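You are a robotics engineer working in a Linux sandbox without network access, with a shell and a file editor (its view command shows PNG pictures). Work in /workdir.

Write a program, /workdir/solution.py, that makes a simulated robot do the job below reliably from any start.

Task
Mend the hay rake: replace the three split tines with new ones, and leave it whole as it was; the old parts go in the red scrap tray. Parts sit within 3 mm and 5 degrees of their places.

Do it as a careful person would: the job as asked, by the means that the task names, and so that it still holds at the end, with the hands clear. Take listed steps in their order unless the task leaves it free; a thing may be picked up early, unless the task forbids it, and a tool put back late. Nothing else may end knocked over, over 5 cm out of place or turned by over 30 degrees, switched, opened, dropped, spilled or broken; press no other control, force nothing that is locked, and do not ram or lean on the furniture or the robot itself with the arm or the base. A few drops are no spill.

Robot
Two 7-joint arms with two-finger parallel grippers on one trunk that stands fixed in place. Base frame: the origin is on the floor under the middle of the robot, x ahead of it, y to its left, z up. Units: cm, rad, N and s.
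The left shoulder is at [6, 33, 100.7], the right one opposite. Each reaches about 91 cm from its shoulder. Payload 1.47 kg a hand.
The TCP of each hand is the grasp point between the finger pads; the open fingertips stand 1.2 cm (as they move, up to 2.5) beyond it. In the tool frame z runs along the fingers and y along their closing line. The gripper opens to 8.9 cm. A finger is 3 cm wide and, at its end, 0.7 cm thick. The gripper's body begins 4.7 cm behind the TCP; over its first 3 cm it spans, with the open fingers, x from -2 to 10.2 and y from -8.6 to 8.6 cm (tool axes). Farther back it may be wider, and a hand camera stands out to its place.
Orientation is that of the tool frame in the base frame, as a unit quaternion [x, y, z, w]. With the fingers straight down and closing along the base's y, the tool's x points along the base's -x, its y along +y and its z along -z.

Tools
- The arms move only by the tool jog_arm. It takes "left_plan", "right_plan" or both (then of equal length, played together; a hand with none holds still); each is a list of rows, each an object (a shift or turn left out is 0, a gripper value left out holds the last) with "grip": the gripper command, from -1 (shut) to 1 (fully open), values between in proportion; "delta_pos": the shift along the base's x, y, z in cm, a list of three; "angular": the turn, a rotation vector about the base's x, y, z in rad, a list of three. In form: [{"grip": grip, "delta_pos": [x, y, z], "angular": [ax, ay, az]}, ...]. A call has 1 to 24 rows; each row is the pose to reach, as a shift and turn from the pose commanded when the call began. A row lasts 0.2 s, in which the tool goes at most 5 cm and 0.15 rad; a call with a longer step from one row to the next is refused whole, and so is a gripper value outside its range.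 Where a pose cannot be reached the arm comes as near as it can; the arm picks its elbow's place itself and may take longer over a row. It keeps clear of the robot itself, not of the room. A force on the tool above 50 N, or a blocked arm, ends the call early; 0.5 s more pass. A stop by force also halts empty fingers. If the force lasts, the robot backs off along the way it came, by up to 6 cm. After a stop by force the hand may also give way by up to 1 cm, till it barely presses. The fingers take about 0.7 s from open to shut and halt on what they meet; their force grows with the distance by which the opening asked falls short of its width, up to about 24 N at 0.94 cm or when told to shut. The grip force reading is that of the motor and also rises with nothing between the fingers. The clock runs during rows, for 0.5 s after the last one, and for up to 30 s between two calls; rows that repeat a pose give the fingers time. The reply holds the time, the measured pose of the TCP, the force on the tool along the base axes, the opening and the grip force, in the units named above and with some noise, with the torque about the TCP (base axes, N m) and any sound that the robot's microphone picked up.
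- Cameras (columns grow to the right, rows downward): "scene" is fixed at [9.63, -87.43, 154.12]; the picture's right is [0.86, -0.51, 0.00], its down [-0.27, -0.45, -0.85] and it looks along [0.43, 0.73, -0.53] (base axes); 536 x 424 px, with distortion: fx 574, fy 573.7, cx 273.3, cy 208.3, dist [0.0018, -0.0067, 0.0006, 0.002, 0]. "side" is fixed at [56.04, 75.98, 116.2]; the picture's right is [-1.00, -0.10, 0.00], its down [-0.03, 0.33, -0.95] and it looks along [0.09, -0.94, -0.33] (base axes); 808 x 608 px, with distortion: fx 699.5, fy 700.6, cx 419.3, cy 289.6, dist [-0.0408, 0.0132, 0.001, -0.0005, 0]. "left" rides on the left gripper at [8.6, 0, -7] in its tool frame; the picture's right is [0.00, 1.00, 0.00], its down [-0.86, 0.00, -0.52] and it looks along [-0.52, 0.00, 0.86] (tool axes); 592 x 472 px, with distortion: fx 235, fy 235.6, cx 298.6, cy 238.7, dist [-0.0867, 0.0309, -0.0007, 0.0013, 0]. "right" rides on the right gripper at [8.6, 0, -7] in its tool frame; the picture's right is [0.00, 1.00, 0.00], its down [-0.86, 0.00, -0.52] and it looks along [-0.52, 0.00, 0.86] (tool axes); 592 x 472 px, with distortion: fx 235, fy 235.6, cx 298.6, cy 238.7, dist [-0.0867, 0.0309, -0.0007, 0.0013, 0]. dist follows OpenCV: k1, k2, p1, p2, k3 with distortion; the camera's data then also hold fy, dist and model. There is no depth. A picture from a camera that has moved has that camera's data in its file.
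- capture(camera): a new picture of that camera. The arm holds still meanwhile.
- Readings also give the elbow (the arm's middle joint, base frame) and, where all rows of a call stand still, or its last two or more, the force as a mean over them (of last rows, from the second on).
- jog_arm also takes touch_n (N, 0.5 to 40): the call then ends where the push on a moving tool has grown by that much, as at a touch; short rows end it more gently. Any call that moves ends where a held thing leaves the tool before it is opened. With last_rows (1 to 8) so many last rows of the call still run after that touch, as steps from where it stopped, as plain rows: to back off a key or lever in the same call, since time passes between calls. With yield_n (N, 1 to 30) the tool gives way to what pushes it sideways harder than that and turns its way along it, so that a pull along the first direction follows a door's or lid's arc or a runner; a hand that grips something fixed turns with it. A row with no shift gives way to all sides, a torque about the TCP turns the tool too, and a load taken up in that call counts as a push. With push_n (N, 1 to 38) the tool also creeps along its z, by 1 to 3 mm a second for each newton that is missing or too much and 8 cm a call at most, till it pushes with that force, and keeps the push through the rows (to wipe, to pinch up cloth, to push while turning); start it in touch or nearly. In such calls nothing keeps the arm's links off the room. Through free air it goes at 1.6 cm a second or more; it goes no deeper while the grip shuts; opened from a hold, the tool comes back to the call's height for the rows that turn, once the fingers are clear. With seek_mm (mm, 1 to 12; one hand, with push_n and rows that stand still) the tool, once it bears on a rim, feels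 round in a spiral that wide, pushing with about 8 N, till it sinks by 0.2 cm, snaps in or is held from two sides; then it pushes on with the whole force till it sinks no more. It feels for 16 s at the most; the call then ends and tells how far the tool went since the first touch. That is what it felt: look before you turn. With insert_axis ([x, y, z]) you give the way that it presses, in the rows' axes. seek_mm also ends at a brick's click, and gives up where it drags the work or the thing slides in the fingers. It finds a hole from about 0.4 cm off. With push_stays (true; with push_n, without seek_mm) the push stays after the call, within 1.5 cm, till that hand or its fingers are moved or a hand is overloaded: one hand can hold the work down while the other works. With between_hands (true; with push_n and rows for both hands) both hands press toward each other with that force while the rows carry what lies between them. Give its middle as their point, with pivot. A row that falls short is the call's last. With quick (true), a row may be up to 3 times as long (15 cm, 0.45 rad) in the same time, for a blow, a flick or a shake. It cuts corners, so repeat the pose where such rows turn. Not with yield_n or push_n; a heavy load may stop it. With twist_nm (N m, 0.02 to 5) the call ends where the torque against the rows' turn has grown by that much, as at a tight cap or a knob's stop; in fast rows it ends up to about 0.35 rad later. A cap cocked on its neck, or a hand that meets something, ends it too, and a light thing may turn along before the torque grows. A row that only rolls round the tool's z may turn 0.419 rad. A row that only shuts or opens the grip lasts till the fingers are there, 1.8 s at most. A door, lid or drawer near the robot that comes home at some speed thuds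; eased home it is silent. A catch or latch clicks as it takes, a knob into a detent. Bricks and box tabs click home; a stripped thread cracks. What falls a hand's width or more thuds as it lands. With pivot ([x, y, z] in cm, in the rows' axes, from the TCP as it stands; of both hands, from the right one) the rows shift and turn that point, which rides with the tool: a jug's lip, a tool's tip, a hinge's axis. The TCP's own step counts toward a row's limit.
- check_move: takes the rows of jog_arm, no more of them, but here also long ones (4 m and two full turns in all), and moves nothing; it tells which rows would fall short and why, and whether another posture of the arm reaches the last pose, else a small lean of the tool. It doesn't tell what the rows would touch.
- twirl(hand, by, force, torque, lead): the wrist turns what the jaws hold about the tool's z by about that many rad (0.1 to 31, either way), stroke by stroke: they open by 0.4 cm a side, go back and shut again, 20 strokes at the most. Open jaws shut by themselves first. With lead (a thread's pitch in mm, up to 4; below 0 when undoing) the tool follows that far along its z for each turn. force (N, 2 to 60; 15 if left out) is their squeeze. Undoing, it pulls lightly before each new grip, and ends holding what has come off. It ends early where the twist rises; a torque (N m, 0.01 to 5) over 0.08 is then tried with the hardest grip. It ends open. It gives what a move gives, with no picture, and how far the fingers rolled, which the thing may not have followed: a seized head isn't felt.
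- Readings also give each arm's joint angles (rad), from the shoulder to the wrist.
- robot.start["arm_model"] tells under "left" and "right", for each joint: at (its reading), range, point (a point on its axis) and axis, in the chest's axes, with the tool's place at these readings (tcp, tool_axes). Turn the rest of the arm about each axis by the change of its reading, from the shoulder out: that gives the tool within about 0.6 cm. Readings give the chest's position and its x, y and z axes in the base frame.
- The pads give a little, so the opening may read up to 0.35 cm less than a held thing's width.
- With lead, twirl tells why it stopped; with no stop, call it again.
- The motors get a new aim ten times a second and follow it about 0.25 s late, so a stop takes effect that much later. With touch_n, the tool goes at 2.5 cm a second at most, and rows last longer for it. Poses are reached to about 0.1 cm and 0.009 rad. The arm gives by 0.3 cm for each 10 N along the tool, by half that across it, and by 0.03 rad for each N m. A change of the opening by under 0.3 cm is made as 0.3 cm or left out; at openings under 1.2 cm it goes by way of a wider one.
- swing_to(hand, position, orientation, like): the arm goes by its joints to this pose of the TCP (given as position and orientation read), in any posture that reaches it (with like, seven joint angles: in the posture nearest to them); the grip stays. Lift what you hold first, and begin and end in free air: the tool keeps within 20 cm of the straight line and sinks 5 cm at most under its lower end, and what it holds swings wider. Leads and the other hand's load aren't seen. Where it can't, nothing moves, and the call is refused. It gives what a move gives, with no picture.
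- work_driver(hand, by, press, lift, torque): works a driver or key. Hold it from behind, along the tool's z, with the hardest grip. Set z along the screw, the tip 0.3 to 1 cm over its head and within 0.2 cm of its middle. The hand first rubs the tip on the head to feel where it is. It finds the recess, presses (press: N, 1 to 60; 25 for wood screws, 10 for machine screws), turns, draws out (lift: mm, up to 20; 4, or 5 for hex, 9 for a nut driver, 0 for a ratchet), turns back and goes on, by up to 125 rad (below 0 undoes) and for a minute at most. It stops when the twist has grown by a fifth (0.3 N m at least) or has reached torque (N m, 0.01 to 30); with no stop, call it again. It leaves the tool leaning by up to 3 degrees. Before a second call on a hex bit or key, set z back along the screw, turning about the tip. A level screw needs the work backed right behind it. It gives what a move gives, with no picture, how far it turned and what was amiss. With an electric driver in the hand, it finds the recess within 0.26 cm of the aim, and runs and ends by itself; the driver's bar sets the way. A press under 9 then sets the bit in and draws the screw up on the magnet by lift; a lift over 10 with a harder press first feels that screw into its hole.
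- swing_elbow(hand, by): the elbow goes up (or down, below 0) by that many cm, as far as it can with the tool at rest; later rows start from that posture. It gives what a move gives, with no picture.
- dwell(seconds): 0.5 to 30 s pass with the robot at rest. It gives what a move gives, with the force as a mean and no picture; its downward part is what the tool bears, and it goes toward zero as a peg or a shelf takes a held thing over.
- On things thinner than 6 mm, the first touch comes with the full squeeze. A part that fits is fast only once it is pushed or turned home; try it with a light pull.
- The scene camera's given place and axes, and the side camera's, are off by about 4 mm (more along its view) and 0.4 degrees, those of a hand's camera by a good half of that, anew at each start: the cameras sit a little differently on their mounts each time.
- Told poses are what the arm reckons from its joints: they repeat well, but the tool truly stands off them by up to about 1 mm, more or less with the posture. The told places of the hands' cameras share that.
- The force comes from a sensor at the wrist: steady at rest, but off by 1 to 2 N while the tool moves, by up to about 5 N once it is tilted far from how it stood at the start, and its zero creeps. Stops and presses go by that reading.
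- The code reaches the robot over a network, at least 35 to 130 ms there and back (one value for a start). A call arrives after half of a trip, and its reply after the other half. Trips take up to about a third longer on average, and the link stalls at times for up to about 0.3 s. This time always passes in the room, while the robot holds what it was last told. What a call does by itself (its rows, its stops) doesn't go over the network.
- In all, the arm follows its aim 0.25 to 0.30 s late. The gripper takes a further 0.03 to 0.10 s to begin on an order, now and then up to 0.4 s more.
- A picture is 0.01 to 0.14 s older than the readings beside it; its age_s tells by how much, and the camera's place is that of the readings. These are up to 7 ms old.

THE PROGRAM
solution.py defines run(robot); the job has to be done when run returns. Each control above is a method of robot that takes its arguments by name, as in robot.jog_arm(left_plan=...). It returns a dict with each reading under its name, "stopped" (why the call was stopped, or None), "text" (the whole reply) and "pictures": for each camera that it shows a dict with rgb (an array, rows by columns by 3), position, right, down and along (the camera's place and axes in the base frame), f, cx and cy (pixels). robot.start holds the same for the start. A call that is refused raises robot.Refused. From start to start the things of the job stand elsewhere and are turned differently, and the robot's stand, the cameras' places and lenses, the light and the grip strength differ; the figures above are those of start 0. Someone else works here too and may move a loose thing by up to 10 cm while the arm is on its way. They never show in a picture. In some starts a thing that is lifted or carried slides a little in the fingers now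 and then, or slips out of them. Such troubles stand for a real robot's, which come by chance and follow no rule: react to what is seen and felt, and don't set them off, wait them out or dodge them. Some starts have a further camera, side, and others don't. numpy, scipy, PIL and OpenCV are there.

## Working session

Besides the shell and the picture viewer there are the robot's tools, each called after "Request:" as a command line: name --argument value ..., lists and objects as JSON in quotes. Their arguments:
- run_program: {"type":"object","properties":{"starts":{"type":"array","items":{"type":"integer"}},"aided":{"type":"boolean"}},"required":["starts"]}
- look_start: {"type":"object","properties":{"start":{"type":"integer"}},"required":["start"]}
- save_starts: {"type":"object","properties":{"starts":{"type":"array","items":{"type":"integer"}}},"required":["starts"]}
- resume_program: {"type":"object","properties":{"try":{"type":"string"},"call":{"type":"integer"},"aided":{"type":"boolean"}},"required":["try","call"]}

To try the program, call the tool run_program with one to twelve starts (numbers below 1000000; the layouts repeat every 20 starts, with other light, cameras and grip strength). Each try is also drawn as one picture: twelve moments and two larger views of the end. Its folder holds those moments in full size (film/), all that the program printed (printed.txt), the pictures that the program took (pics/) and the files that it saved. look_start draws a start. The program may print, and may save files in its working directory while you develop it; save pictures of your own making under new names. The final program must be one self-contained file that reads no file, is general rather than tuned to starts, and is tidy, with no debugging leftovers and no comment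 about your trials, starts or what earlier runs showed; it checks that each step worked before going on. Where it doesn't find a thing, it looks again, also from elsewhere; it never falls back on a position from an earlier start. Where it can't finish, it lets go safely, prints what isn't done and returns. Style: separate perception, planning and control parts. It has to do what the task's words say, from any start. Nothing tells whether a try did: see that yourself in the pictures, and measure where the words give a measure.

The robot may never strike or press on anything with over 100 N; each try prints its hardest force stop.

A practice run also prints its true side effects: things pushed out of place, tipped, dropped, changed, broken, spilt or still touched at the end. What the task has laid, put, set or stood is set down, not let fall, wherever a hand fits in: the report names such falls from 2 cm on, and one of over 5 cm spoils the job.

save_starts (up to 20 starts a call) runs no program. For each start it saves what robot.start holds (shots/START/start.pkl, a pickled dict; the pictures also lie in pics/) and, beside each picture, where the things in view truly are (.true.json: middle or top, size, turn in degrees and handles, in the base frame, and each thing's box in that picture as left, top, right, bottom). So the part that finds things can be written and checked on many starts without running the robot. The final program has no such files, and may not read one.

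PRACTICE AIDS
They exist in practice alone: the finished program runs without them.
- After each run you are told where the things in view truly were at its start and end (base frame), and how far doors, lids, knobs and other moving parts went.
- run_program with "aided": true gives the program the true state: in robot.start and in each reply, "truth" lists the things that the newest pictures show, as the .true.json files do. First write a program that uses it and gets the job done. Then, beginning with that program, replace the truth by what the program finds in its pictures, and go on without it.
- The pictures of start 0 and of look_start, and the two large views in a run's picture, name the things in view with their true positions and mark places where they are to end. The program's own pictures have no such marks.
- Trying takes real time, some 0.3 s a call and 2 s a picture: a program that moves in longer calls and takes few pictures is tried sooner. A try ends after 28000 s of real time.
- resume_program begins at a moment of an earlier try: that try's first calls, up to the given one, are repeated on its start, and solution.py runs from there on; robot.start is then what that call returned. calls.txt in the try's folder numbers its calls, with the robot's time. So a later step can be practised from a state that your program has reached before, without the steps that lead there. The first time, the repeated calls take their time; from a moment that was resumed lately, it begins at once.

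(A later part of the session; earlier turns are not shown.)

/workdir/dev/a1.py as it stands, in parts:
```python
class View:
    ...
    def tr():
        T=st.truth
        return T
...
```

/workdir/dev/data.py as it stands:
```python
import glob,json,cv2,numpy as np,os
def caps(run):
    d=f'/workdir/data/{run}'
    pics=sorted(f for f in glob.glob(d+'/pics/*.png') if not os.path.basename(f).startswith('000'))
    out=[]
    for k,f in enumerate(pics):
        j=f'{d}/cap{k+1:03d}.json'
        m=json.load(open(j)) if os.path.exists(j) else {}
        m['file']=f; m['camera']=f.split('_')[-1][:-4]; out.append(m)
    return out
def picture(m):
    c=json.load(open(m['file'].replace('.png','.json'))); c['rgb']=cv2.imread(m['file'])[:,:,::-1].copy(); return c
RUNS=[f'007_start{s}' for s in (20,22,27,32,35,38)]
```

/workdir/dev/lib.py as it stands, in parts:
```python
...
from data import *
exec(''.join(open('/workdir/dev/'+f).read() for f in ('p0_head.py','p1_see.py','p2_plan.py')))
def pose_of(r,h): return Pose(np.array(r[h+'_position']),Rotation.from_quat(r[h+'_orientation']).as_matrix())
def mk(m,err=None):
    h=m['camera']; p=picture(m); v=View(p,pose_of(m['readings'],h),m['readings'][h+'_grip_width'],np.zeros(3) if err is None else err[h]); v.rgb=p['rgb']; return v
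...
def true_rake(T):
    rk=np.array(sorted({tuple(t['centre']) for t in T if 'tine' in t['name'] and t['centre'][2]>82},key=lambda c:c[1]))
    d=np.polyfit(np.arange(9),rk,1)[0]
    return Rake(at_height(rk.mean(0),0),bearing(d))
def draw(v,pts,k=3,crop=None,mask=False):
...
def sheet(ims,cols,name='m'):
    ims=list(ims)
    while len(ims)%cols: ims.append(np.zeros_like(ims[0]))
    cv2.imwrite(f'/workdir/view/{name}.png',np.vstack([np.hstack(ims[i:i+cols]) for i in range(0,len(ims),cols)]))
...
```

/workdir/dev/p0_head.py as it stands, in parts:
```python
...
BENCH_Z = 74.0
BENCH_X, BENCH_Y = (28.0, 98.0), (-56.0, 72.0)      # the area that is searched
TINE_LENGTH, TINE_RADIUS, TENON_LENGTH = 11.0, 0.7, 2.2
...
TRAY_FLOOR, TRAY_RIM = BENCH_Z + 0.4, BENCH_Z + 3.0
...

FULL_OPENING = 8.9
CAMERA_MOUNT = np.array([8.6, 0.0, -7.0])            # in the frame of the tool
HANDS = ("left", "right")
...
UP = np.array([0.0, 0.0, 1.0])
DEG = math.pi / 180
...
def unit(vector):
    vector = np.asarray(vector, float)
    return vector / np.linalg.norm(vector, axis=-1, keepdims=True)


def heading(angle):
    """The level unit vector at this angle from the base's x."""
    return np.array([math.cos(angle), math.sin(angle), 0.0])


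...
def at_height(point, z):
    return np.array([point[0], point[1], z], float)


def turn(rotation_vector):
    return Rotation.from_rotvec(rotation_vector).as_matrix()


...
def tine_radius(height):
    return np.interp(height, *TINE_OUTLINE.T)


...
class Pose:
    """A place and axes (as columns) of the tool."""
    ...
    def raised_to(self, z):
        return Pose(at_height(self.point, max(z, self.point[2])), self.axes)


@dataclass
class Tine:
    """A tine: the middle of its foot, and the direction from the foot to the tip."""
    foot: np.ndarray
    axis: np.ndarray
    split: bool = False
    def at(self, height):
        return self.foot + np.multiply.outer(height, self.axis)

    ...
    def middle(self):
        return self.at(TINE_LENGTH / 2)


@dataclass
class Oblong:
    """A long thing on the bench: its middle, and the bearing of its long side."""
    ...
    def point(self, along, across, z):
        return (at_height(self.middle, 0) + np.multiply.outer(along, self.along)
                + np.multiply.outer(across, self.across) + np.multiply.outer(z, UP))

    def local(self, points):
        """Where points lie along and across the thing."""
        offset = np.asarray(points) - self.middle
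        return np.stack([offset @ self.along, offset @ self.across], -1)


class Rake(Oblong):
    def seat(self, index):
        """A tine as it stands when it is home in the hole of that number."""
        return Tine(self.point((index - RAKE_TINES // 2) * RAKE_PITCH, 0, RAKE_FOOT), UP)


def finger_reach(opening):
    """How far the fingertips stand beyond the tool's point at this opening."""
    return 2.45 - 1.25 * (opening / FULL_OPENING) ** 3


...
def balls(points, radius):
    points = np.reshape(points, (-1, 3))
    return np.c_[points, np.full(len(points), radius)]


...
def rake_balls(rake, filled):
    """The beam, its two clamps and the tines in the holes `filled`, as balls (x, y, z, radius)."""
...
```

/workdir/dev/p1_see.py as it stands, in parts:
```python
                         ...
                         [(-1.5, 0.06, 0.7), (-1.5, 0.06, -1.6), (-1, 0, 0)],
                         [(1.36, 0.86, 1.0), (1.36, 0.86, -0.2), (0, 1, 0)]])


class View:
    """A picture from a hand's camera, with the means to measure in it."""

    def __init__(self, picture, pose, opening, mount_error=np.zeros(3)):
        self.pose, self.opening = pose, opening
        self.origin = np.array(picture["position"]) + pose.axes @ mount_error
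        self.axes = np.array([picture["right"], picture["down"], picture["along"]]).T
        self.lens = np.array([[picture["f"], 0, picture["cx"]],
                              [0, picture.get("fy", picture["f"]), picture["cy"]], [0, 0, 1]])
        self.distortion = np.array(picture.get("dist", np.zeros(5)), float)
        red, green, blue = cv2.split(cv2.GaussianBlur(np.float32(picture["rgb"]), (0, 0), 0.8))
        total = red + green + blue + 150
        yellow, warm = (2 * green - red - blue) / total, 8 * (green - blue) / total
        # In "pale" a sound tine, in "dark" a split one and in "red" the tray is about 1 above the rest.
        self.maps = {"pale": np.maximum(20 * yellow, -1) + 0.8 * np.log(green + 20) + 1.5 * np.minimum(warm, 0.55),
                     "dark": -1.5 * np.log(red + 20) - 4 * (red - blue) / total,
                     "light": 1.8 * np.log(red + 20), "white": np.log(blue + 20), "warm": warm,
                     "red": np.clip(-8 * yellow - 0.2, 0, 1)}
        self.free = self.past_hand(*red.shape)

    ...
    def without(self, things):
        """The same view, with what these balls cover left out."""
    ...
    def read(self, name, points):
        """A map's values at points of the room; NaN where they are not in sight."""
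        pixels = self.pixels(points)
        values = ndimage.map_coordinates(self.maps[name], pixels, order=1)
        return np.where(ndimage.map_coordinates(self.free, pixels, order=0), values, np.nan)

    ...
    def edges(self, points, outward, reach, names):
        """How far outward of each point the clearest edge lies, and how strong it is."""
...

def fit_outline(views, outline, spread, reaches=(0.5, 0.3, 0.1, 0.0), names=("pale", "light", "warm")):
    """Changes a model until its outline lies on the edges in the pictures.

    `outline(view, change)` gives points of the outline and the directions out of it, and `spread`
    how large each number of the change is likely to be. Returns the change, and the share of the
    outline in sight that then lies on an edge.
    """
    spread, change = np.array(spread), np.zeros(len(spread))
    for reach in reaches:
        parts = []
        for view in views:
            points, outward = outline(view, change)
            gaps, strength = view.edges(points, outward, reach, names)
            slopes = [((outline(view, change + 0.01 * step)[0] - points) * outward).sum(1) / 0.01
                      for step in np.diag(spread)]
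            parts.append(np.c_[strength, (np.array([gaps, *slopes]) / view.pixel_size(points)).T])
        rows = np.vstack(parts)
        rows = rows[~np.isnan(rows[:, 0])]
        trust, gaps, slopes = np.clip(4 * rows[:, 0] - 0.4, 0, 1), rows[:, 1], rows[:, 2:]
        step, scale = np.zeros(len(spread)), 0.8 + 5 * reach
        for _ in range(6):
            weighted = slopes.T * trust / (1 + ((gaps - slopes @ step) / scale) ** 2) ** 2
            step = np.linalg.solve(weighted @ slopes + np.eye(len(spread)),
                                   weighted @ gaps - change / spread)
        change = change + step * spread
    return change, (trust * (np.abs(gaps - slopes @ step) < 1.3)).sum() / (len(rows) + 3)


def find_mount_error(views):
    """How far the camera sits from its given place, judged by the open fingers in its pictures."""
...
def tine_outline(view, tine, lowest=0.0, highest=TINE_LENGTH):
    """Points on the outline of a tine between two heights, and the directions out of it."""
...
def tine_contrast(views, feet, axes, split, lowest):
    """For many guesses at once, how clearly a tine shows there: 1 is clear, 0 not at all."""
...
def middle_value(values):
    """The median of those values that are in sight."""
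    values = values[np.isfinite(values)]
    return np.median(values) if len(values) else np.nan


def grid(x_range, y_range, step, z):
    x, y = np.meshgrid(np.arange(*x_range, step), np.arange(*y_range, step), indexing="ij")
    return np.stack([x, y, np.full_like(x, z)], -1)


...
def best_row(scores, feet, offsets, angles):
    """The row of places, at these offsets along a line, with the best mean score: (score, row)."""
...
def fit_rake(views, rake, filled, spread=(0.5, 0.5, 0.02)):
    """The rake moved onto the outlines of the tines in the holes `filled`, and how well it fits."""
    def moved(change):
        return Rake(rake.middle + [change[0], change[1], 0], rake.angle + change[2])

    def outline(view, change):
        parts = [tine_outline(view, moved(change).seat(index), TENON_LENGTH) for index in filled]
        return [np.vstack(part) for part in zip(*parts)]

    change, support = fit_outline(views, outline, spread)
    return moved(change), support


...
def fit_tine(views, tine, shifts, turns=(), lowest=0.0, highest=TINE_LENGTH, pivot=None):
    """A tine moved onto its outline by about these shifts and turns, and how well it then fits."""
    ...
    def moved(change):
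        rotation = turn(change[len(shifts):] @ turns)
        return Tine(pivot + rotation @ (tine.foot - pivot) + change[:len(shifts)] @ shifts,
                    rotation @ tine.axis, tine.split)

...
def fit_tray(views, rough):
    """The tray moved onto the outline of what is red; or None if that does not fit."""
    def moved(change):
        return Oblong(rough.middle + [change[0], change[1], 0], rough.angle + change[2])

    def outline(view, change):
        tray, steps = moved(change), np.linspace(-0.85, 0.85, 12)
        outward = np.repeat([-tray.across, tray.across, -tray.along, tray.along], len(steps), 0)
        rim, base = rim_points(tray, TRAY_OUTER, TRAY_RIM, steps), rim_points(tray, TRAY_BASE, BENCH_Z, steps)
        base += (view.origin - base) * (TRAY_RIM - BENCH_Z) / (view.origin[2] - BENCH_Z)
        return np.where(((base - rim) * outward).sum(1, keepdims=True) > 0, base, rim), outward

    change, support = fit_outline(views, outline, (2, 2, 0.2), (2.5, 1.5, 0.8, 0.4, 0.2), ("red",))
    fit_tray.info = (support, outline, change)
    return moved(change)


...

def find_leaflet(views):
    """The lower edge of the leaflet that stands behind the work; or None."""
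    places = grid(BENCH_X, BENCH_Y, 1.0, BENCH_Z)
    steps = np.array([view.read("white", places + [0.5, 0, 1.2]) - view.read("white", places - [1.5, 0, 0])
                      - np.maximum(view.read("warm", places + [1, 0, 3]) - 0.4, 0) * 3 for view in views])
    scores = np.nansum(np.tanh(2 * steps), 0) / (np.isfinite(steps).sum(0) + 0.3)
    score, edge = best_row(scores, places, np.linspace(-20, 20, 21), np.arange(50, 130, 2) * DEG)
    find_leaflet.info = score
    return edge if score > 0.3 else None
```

View /workdir/view/m.png

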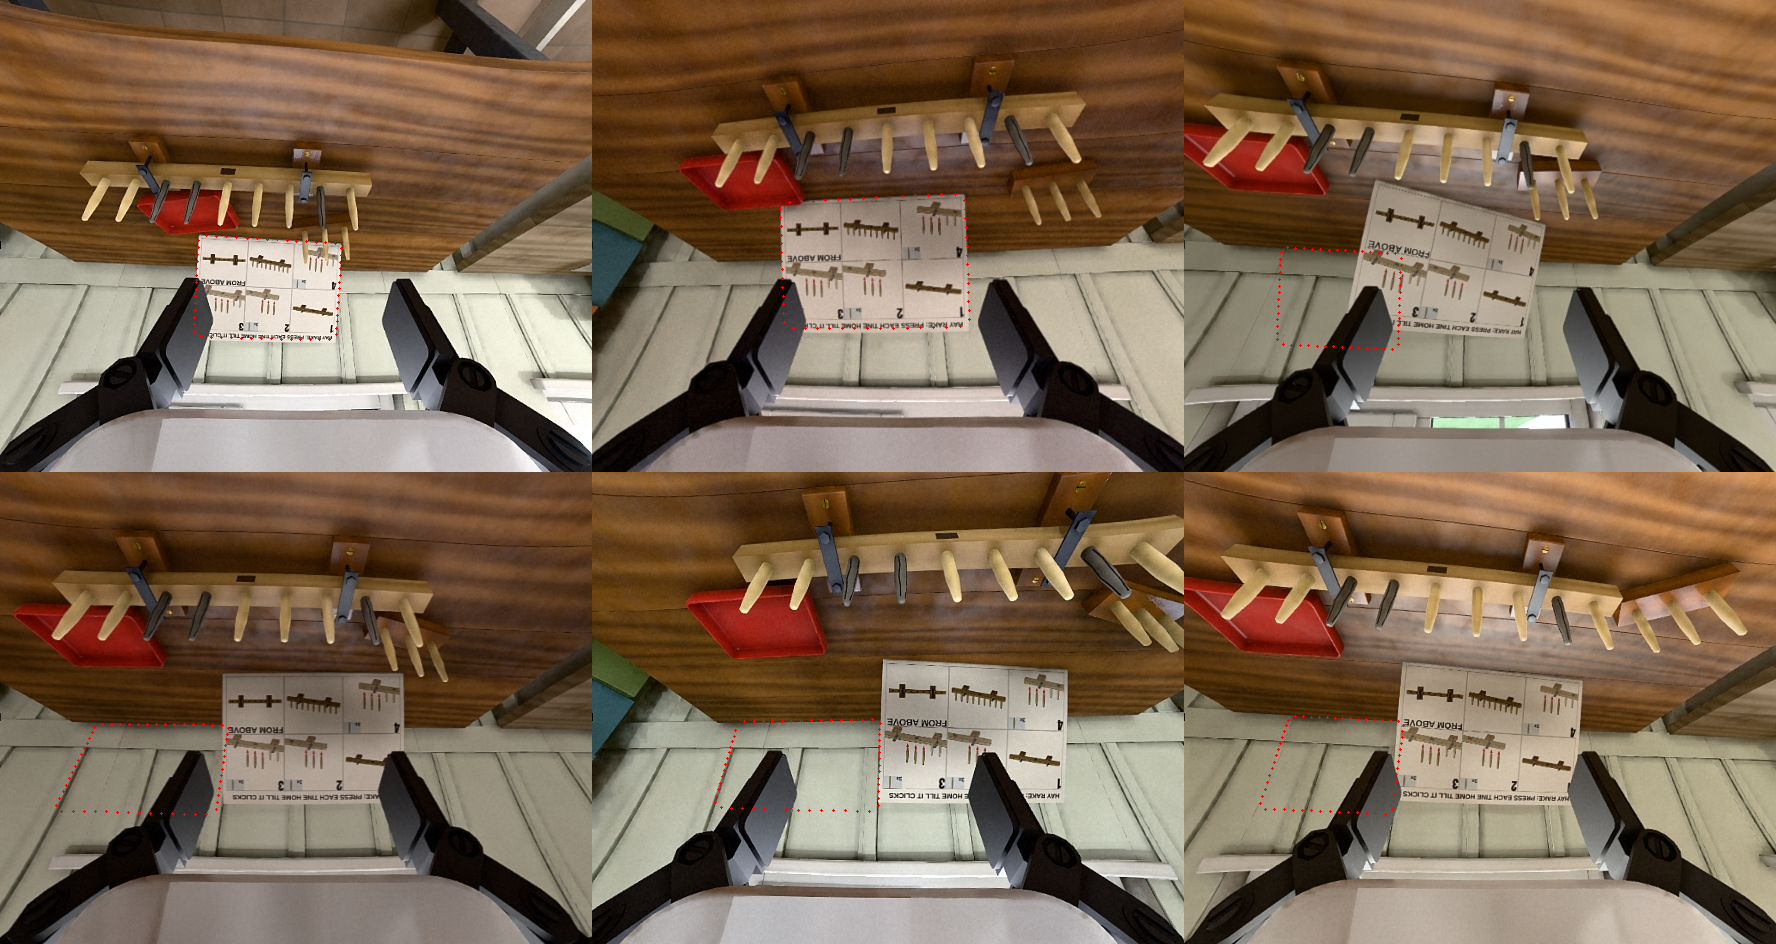

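```bash
cd /workdir/dev; python - <<'E'
s=open('p1_see.py').read()
a=s.index('def find_leaflet')
s=s[:a]+'''def find_leaflet(views):
    """The lower edge of the leaflet: the nearest long step from the bench to white; or None."""
    places = grid(BENCH_X, BENCH_Y, 1.0, BENCH_Z)
    steps = np.array([view.read("white", places + [0.5, 0, 1.2]) - view.read("white", places - [1.5, 0, 0])
                      for view in views])
    scores = np.nansum(np.tanh(2 * steps), 0) / (np.isfinite(steps).sum(0) + 0.3)
    score, edge = best_row(scores - 0.01 * places[..., 0], places,
                           np.linspace(-1, 1, 21) * LEAFLET_HALF_WIDTH, np.arange(44, 137, 2) * DEG)
    find_leaflet.info = score + 0.01 * edge.middle[0]
    return edge if score + 0.01 * edge.middle[0] > 0.5 else None


def tray_contents(views, tray):
    """The places in the tray, along and across it, that are seen to hold something."""
    local = grid((-8.5, 8.6), (-5, 5.1), 0.5, 0)[..., :2].reshape(-1, 2)
    red = np.array([view.read("red", tray.point(*local.T, TRAY_FLOOR + TINE_RADIUS)) for view in views])
    return local[np.fmax.reduce(red) < 0.15]


def foot_first(views, tine):
    """Above 0 if the tine's widths fit this way round, below 0 if the other way; 1 is a clear case."""
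    heights, rows = np.arange(0.5, TINE_LENGTH - 0.4, 0.125), []
    own, other = tine_radius(heights), tine_radius(TINE_LENGTH - heights)
    for view in views:
        side = np.tile(unit(np.cross(tine.axis, tine.foot - view.origin)), (len(heights), 1))
        gaps, strength = zip(*(view.edges(tine.at(heights) + out * (own + other)[:, None] / 2, out, 0.15, EDGE_MAPS)
                               for out in (side, -side)))
        seen = np.min(strength, 0) > 0.2
        rows.append(np.c_[np.mean(gaps, 0) - middle_value(np.mean(gaps, 0)[seen]), (own - other) / 2][seen])
    found, expected = np.vstack(rows).T
    return np.clip(found, -0.12, 0.12) @ expected / (expected @ expected + 0.01)


def fit_loose(views, tine):
    """A loose tine moved onto its outline and the right way round, and how well it then fits."""
    side = unit(np.cross(UP, tine.axis) + 1e-6)
    flat = abs(tine.axis[2]) < 0.08 and tine.middle[2] < TRAY_FLOOR + 1.1
    turns = [0.1 * np.cross(tine.axis, side), (0.02 if flat else 0.1) * side]
    tine, support = fit_tine(views, tine, np.diag([0.5, 0.5, 0.15 if flat else 0.5]), turns)
    return (tine if foot_first(views, tine) > 0 else tine.reversed()), support


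def find_loose(views, split, around, reach):
    """The tines of one kind that lie or lean within reach of a point, the clearest first."""
    spans = [around[0] + np.array([-reach, reach]), around[1] + np.array([-reach, reach])]
    middles = np.stack([grid(*spans, 0.5, BENCH_Z + z) for z in np.arange(TINE_RADIUS, 6.5, 0.65)], 2)
    ridges = np.array([view.read("dark ridge" if split else "pale ridge", middles) for view in views])
    scores = np.nansum(np.tanh(1.4 * ridges) - 0.3, 0) / (np.isfinite(ridges).sum(0) + 1)
    middles = middles.reshape(-1, 3)[np.argsort(-scores, None)[:1500], None, None]
    rise = np.minimum((middles[..., 2:] - BENCH_Z - TINE_RADIUS) / (TINE_LENGTH / 2), 0.95) * [[[-1]], [[0]], [[1]]]
    level = np.array([heading(angle) for angle in np.arange(0, 180, 7.5) * DEG])
    axes = level * np.sqrt(1 - rise ** 2) + rise * UP
    feet, axes = (middles - axes * TINE_LENGTH / 2).reshape(-1, 3), axes.reshape(-1, 3)
    scores, found = tine_contrast(views, feet, axes, split, 0.0), []
    for _ in range(5):
        best = scores.argmax()
        tine, support = fit_loose(views, fit_loose(views, Tine(feet[best], axes[best], split))[0])
        found.append((scores[best], support, tine))
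        offsets = feet + axes * TINE_LENGTH / 2 - tine.at(np.linspace(0, TINE_LENGTH, 8))[:, None]
        scores[np.linalg.norm(offsets * [1, 1, 0.4], axis=2).min(0) < 1.3] = -1
        scores[best] = -1
    return found


def find_held(view, held):
    """Where a tine now sits between the fingers (in the tool's frame), and how well that fits."""
    tine, pose = view.pose.to_base(held), view.pose
    grip = (finger_reach(view.opening) * UP - held.foot) @ held.axis
    pivot = tine.at(np.clip(grip + 1, 0, TINE_LENGTH))
    fits = [fit_tine([view], Tine(tine.at(slide), tine.axis, tine.split),
                     [0.5 * tine.axis, 0.1 * pose.axes[:, 1], 0.12 * np.cross(tine.axis, pose.axes[:, 1])],
                     [3 * DEG * pose.axes[:, 1]], highest=grip - 0.5, pivot=pivot)
            for slide in (0, -0.8, 0.8, -1.6, 1.6)]
    tine, support = max(fits, key=lambda fit: round(fit[1], 2))
    return pose.to_tool(tine), support
'''
s=s.replace('names=("pale", "light", "warm")','names=EDGE_MAPS').replace('''class View:''','''class View:''').replace('''(0, 1, 0)]])

''','''(0, 1, 0)]])
EDGE_MAPS = ("pale", "light", "warm")

''',1)
s=s.replace('''        self.free = self.past_hand''','''        for name in ("pale", "dark"):
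            self.maps[f"{name} ridge"] = ndimage.white_tophat(cv2.blur(self.maps[name], (3, 3)), 21)
        self.free = self.past_hand''')
open('p1_see.py','w').write(s)
s=open('p0_head.py').read()
s=s.replace('''
FULL_OPENING =''','''
LEAFLET_HALF_WIDTH, LEAFLET_LENGTH, LEAFLET_LEAN = 21.0, 29.7, math.radians(30)

FULL_OPENING =''')
s=s.replace('''        return Pose(at_height(self.point, max(z, self.point[2])), self.axes)
''','''        return Pose(at_height(self.point, max(z, self.point[2])), self.axes)

    def to_tool(self, tine):
        return Tine((tine.foot - self.point) @ self.axes, tine.axis @ self.axes, tine.split)

    def to_base(self, tine):
        return Tine(self.point + self.axes @ tine.foot, self.axes @ tine.axis, tine.split)
''')
s=s.replace('''        return self.at(TINE_LENGTH / 2)
''','''        return self.at(TINE_LENGTH / 2)

    def reversed(self):
        return Tine(self.at(TINE_LENGTH), -self.axis, self.split)
''')
open('p0_head.py','w').write(s)
E
cat > t5.py <<'E'
from lib import *
ims=[]
for run in RUNS:
    C=caps(run); T=C[0]['truth']+C[1]['truth']+C[2]['truth']; tr=true_rake(T)
    err={h:find_mount_error([mk(m) for m in C[:4] if m['camera']==h]) for h in HANDS}
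    V=[mk(m,err) for m in C[:4]]; rb=rake_balls(tr,range(9))+[0,0,0,0.25]; W=[v.without(rb) for v in V]
    lf=find_leaflet(W); print(run,'leaflet',lf.middle,round(lf.angle/DEG),round(find_leaflet.info,2),tr.local(lf.middle))
    for i in (6,7,26,27,28,35,44):
        v=mk(C[i],err); t=min([t for t in C[i]['truth'] if t['name'].endswith(' tine')],key=lambda t:np.linalg.norm(t['centre']-v.pose.point))
        ax=UP if t['tilt']<20 else unit(at_height(-v.pose.axes[:,2],0))
        true=v.pose.to_tool(Tine(np.array(t['centre'])-5.5*ax,ax,'split' in t['name'])); o=''
        for sl,pit in ((0,0),(0.7,0),(-1.2,0),(0,6)):
            R=turn([0,pit*DEG,0]); pv=true.at(6); g=Tine(pv+R@(true.at(sl)-pv),R@true.axis,true.split)
            h,su=find_held(v,g); o+=f" | {h.foot-true.foot} {np.cross(true.axis,h.axis)[1]/DEG:.1f} {su:.2f}"
            if sl==0 and pit==0 and i in(6,7,27,44): ims.append(draw(v,[tine_outline(v,v.pose.to_base(h),0,5)[0]],3,(v.pose.to_base(h).at(2),220,380)))
        print('  ',i,t['tilt'],o)
sheet(ims,8)
E
python t5.py
```

```text
007_start20 leaflet [43. 14.  0.] 86 0.65 [ 15.24 -19.44]
   6 1  | [-1.17  0.11 -1.16] -0.0 0.50 | [-1.3  -0.03 -1.33] 0.3 0.47 | [0.42 0.03 0.36] 0.3 0.45 | [ 0.66  0.04 -0.34] 6.4 0.41
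   7 91  | [ 0.05 -0.06  0.02] 0.1 0.50 | [ 0.04 -0.06  0.04] -0.0 0.55 | [ 0.02 -0.06  0.11] -0.5 0.50 | [ 0.27 -0.04 -0.56] 5.8 0.60
   26 0  | [ 0.07 -0.08  0.05] 0.3 0.86 | [ 0.06 -0.08  0.07] 0.1 0.85 | [ 0.03 -0.08  0.17] -0.6 0.86 | [ 0.29 -0.08 -0.54] 5.6 0.86
   27 1  | [ 0.02 -0.07  0.  ] 0.1 0.82 | [ 0.08 -0.07 -0.18] 1.4 0.82 | [-0.02 -0.07  0.14] -0.8 0.82 | [ 0.23 -0.06 -0.57] 5.4 0.80
   28 0  | [0.11 0.   0.06] 0.4 0.86 | [ 0.16  0.   -0.1 ] 1.7 0.86 | [0.06 0.   0.19] -0.5 0.86 | [ 0.32  0.01 -0.52] 5.6 0.85
   35 0  | [ 0.13 -0.1   0.09] 0.4 0.86 | [ 0.13 -0.1   0.12] 0.2 0.85 | [ 0.09 -0.1   0.21] -0.4 0.86 | [ 0.35 -0.1  -0.49] 5.7 0.86
   44 0  | [0.14 0.02 0.1 ] 0.5 0.86 | [ 0.13  0.01 -0.09] 1.4 0.75 | [0.17 0.01 0.01] 1.2 0.86 | [ 0.36  0.01 -0.49] 5.7 0.80
007_start22 leaflet [71.  5.  0.] 94 0.9 [-6.24 20.53]
   6 1  | [-0.08 -0.07 -0.08] 0.0 0.85 | [ 0.25 -0.06  0.16] 0.5 0.67 | [-0.05 -0.07 -0.14] 0.5 0.85 | [-0.33 -0.04 -1.06] 5.9 0.68
   7 90  | [ 0.02 -0.05  0.01] 0.1 0.60 | [ 0.06 -0.05 -0.09] 0.9 0.60 | [-0.   -0.06  0.09] -0.6 0.60 | [ 0.24 -0.04 -0.57] 5.8 0.60
   26 0  | [0.18 0.1  1.72] 1.2 0.60 | [-0.06  0.08  0.01] -0.5 0.56 | [-0.15  0.06  0.22] -1.1 0.61 | [0.93 0.08 0.31] 8.1 0.57
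   27 0  | [ 0.28  0.02 -0.34] 2.4 0.72 | [ 0.25  0.02 -0.3 ] 2.2 0.72 | [ 0.17  0.01 -0.15] 1.4 0.72 | [0.8  0.03 0.17] 7.2 0.65
   28 0  | [0.01 0.01 0.01] 0.1 0.59 | [-0.03  0.01  0.07] -0.2 0.59 | [-0.13  0.02  0.26] -1.0 0.59 | [0.71 0.01 0.07] 6.6 0.59
   35 0  | [-0.02  0.02 -0.03] -0.2 0.72 | [-0.05  0.03  0.03] -0.4 0.72 | [ 0.1   0.02 -0.24] 0.9 0.72 | [0.67 0.   0.03] 6.3 0.60
   44 1  | [-0.05  0.09 -0.08] -0.4 0.49 | [-0.08  0.09 -0.02] -0.6 0.54 | [-0.18  0.1   0.17] -1.4 0.56 | [0.75 0.09 0.1 ] 6.9 0.53
007_start27 leaflet [ 51. -44.   0.] 76 0.52 [-43.5    5.29]
   6 0  | [ 0.09 -0.02  0.06] 0.2 0.85 | [ 0.08 -0.02  0.07] 0.1 0.85 | [ 0.06 -0.02  0.13] -0.4 0.85 | [ 0.33 -0.   -0.52] 5.9 0.80
   7 90  | [0.04 0.04 0.25] -1.1 0.60 | [0.1  0.04 0.09] 0.1 0.55 | [0.08 0.04 0.15] -0.4 0.55 | [ 0.35  0.04 -0.5 ] 5.8 0.45
   26 0  | [ 0.06 -0.04  0.05] 0.5 0.56 | [ 0.25 -0.05 -0.29] 2.2 0.56 | [ 0.17 -0.04 -0.16] 1.5 0.56 | [ 0.54 -0.06  1.32] 4.5 0.57
   27 1  | [-0.18  0.01  0.6 ] -1.3 0.53 | [0.07 0.01 0.19] 0.5 0.56 | [-0.34  0.    0.86] -2.4 0.56 | [ 0.77 -0.01 -0.96] 8.3 0.62
   28 0  | [ 0.27  0.   -0.31] 2.3 0.54 | [ 0.25 -0.05  1.13] 1.9 0.53 | [ 0.16  0.   -0.13] 1.4 0.48 | [ 0.82 -0.01  0.2 ] 7.3 0.51
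   35 1  | [ 0.31 -0.03 -0.29] 2.7 0.67 | [ 0.28 -0.03 -0.25] 2.5 0.67 | [ 0.2  -0.02 -0.11] 1.7 0.61 | [ 0.39 -0.03 -0.38] 4.4 0.65
   44 0  | [ 0.11 -0.04  0.1 ] 0.9 0.64 | [ 0.3  -0.04 -0.23] 2.6 0.64 | [ 0.22 -0.04 -0.1 ] 1.9 0.64 | [ 0.84 -0.06  0.2 ] 7.5 0.57
007_start32 leaflet [72. 14.  0.] 90 0.85 [12.09 22.46]
   6 0  | [-0.35 -0.01 -0.4 ] 0.3 0.78 | [ 0.05 -0.01  0.04] 0.0 0.75 | [ 0.01 -0.01 -0.07] 0.5 0.85 | [ 0.29 -0.   -0.55] 5.8 0.78
   7 90  | [0.08 0.04 0.05] 0.1 0.70 | [0.07 0.04 0.07] 0.0 0.70 | [0.05 0.04 0.13] -0.4 0.70 | [-0.51  0.06 -1.19] 5.7 0.52
   26 0  | [-0.    0.05  0.02] -0.0 0.72 | [-0.03  0.04  0.07] -0.3 0.72 | [-0.03  0.01  0.37] -0.2 0.67 | [0.71 0.05 0.77] 6.0 0.66
   27 0  | [ 0.28  0.02 -0.31] 2.5 0.72 | [ 0.26  0.02 -0.27] 2.2 0.72 | [ 0.18  0.01 -0.13] 1.5 0.72 | [ 0.35  0.01 -0.39] 4.1 0.71
   28 0  | [0.04 0.02 0.07] 0.4 0.52 | [ 0.25 -0.04  1.12] 1.8 0.59 | [ 0.16  0.01 -0.14] 1.4 0.55 | [ 0.82 -0.01  0.21] 7.4 0.60
   35 0  | [ 0.28  0.06 -0.29] 2.5 0.67 | [ 0.26  0.05 -0.25] 2.2 0.67 | [ 0.18  0.05 -0.11] 1.5 0.67 | [0.8  0.06 0.2 ] 7.2 0.60
   44 0  | [-0.02  0.03 -0.02] -0.2 0.61 | [ 0.18  0.04 -0.38] 1.6 0.62 | [ 0.1   0.03 -0.23] 0.9 0.62 | [0.73 0.04 0.1 ] 6.7 0.53
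007_start35 leaflet [69. 30.  0.] 86 0.86 [11.56 25.73]
   6 3  | [ 0.12 -0.12  0.08] 0.2 0.85 | [ 0.36 -0.12  0.26] 0.6 0.75 | [ 0.14 -0.12  0.02] 0.7 0.85 | [ 0.6  -0.12 -0.36] 6.3 0.77
   7 93  | [ 0.18 -0.01  0.12] 0.3 0.64 | [ 0.17 -0.02  0.14] 0.2 0.65 | [ 0.2  -0.02  0.07] 0.8 0.67 | [ 0.4  -0.03 -0.47] 5.9 0.64
   26 0  | [ 0.02 -0.02  0.02] 0.2 0.76 | [ 0.21 -0.03 -0.36] 1.8 0.75 | [ 0.14 -0.02 -0.18] 1.1 0.78 | [ 0.91 -0.02  0.31] 8.0 0.68
   27 0  | [ 0.   -0.   -0.02] 0.0 0.71 | [-0.03 -0.    0.04] -0.3 0.70 | [-0.13  0.    0.21] -1.0 0.74 | [ 0.31 -0.01 -0.48] 3.8 0.65
   28 0  | [ 0.01 -0.04 -0.03] 0.1 0.72 | [-0.02 -0.04  0.03] -0.2 0.71 | [ 0.14 -0.04 -0.25] 1.2 0.75 | [ 0.7  -0.04  0.04] 6.5 0.64
   35 0  | [-0.   -0.01 -0.01] -0.0 0.76 | [-0.03 -0.01  0.05] -0.3 0.75 | [-0.14 -0.01  0.23] -1.1 0.78 | [ 0.52 -0.01 -0.85] 5.7 0.65
   44 0  | [ 0.01 -0.06 -0.06] 0.1 0.64 | [-0.02 -0.06 -0.  ] -0.2 0.67 | [ 0.12 -0.06 -0.29] 1.1 0.67 | [ 0.75 -0.05  0.07] 6.9 0.62Traceback (most recent call last):
  File "/workdir/dev/t5.py", line 7, in <module>
    lf=find_leaflet(W); print(run,'leaflet',lf.middle,round(lf.angle/DEG),round(find_leaflet.info,2),tr.local(lf.middle))
                                            ^^^^^^^^^
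AttributeError: 'NoneType' object has no attribute 'middle'
```

View /workdir/view/m.png

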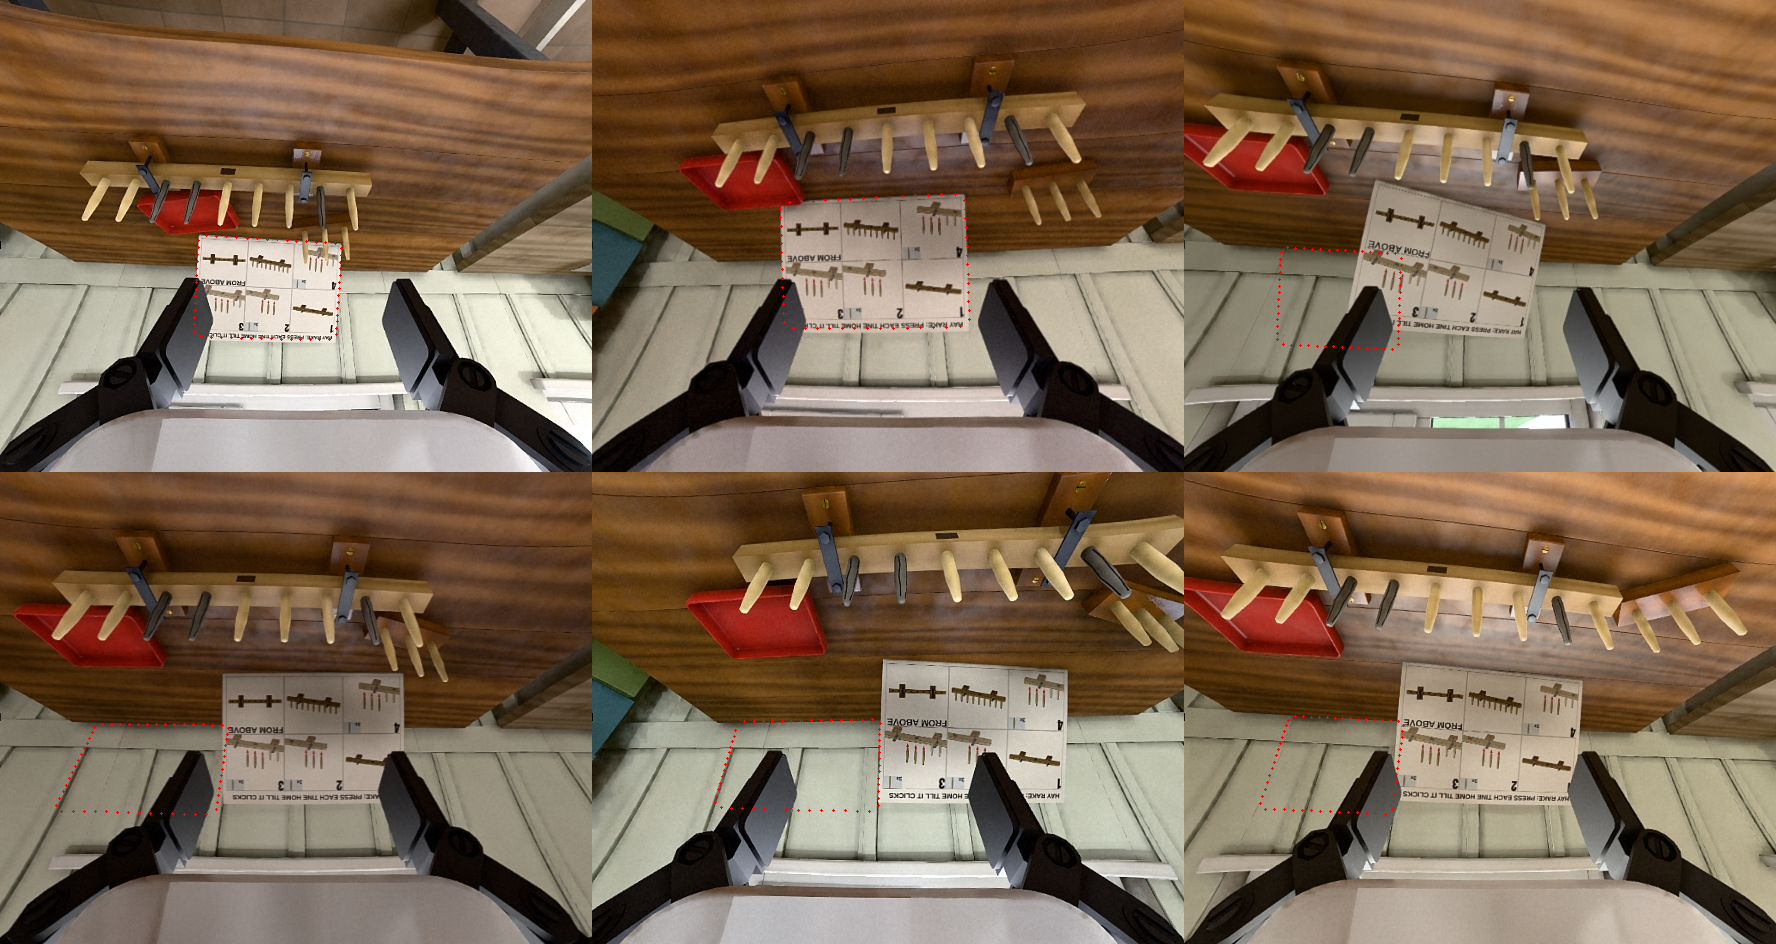

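```bash
cd /workdir/dev; python - <<'E'
s=open('p1_see.py').read()
a=s.index('def find_leaflet'); b=s.index('def tray_contents')
s=s[:a]+'''def fit_leaflet(views, rough):
    """The leaflet moved onto its outline, and how well it then fits."""
    def outline(view, change):
        leaflet, steps = rough.moved(change), np.linspace(-0.9, 0.9, 14)
        ends = np.repeat([-1.0, 1.0], len(steps))
        along, up = np.r_[steps, steps, ends], np.r_[ends, steps, steps]
        points = leaflet_points(leaflet, along, up)
        sight, outward = unit(points - view.origin), leaflet_points(leaflet, along + np.trunc(along), up + np.trunc(up)) - points
        return points, unit(np.cross(sight, np.cross(outward, sight)))

    change, support = fit_outline(views, outline, (2, 2, 0.1), (3, 2, 1.5, 1, 0.5, 0.3), ("white", "light"))
    return rough.moved(change), support


def find_leaflet(views):
    """The lower edge of the leaflet that stands behind the work; or None."""
    places = grid(BENCH_X, BENCH_Y, 1.0, BENCH_Z)
    steps = np.array([view.read("white", places + [0.5, 0, 1.2]) - view.read("white", places - [1.5, 0, 0])
                      for view in views])
    scores = np.nansum(np.tanh(3 * steps), 0) / (np.isfinite(steps).sum(0) + 0.3)
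    find_leaflet.info = []
    for _ in range(8):
        _, edge = best_row(scores, places, np.linspace(-1, 1, 21) * LEAFLET_HALF_WIDTH, np.arange(44, 137, 2) * DEG)
        leaflet, support = fit_leaflet(views, edge)
        find_leaflet.info.append(round(support, 2))
        if support > 0.6:
            return leaflet
        scores[(np.abs(edge.local(places)) < (LEAFLET_HALF_WIDTH, 3)).all(-1)] = 0
    return None


'''+s[b:]
s=s.replace('''    def moved(change):
        return Rake(rake.middle + [change[0], change[1], 0], rake.angle + change[2])

''','').replace("moved(change).seat(index)","rake.moved(change).seat(index)").replace('''    change, support = fit_outline(views, outline, spread)
    return moved(change), support''','''    change, support = fit_outline(views, outline, spread)
    return rake.moved(change), support''')
s=s.replace('''    def moved(change):
        return Oblong(rough.middle + [change[0], change[1], 0], rough.angle + change[2])

''','').replace("tray, steps = moved(change)","tray, steps = rough.moved(change)").replace('''outline, change)
    return moved(change)''','''outline, change)
    return rough.moved(change)''')
open('p1_see.py','w').write(s)
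s=open('p0_head.py').read()
s=s.replace('''    def local(self, points):''','''    def moved(self, change):
        """The same thing, shifted by x and y and turned by an angle."""
        return type(self)(self.middle + [change[0], change[1], 0], self.angle + change[2])

    def local(self, points):''')
s=s.rstrip()+'''


def leaflet_points(leaflet, along, up):
    """Points of the leaning leaflet; both numbers run from -1 to 1 over it."""
    length = (up + 1) / 2 * LEAFLET_LENGTH
    return leaflet.point(along * LEAFLET_HALF_WIDTH, length * math.sin(LEAFLET_LEAN),
                         BENCH_Z + length * math.cos(LEAFLET_LEAN))


def leaflet_balls(leaflet):
    return balls(leaflet_points(leaflet, *np.meshgrid(np.linspace(-1, 1, 22), np.linspace(-1, 1, 15))), 0.5)

'''
s=s.replace("21.0, 29.7, math.radians(30)","21.15, 29.5, math.radians(30)")
open('p0_head.py','w').write(s)
s=open('t5.py').read()
s=s.replace("round(find_leaflet.info,2)","find_leaflet.info").replace("        print('  ',i,t['tilt'],o)\n","")
open('t5.py','w').write(s)
E
python t5.py
```

```text
007_start20 leaflet [89.24  2.11  0.  ] 83 [np.float64(0.88)] [ 6.82 27.55]
007_start22 leaflet [70.62  5.16  0.  ] 94 [np.float64(0.83)] [-6.04 20.16]
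007_start27 leaflet [72.66  7.67  0.  ] 66 [np.float64(0.79)] [10.26 21.03]
007_start32 leaflet [71.57 13.57  0.  ] 89 [np.float64(0.4), np.float64(0.86)] [11.64 22.05]
007_start35 leaflet [68.5  29.82  0.  ] 86 [np.float64(0.35), np.float64(0.72)] [11.41 25.22]
007_start38 leaflet [70.92 13.27  0.  ] 81 [np.float64(0.41), np.float64(0.86)] [12.13 21.75]
```

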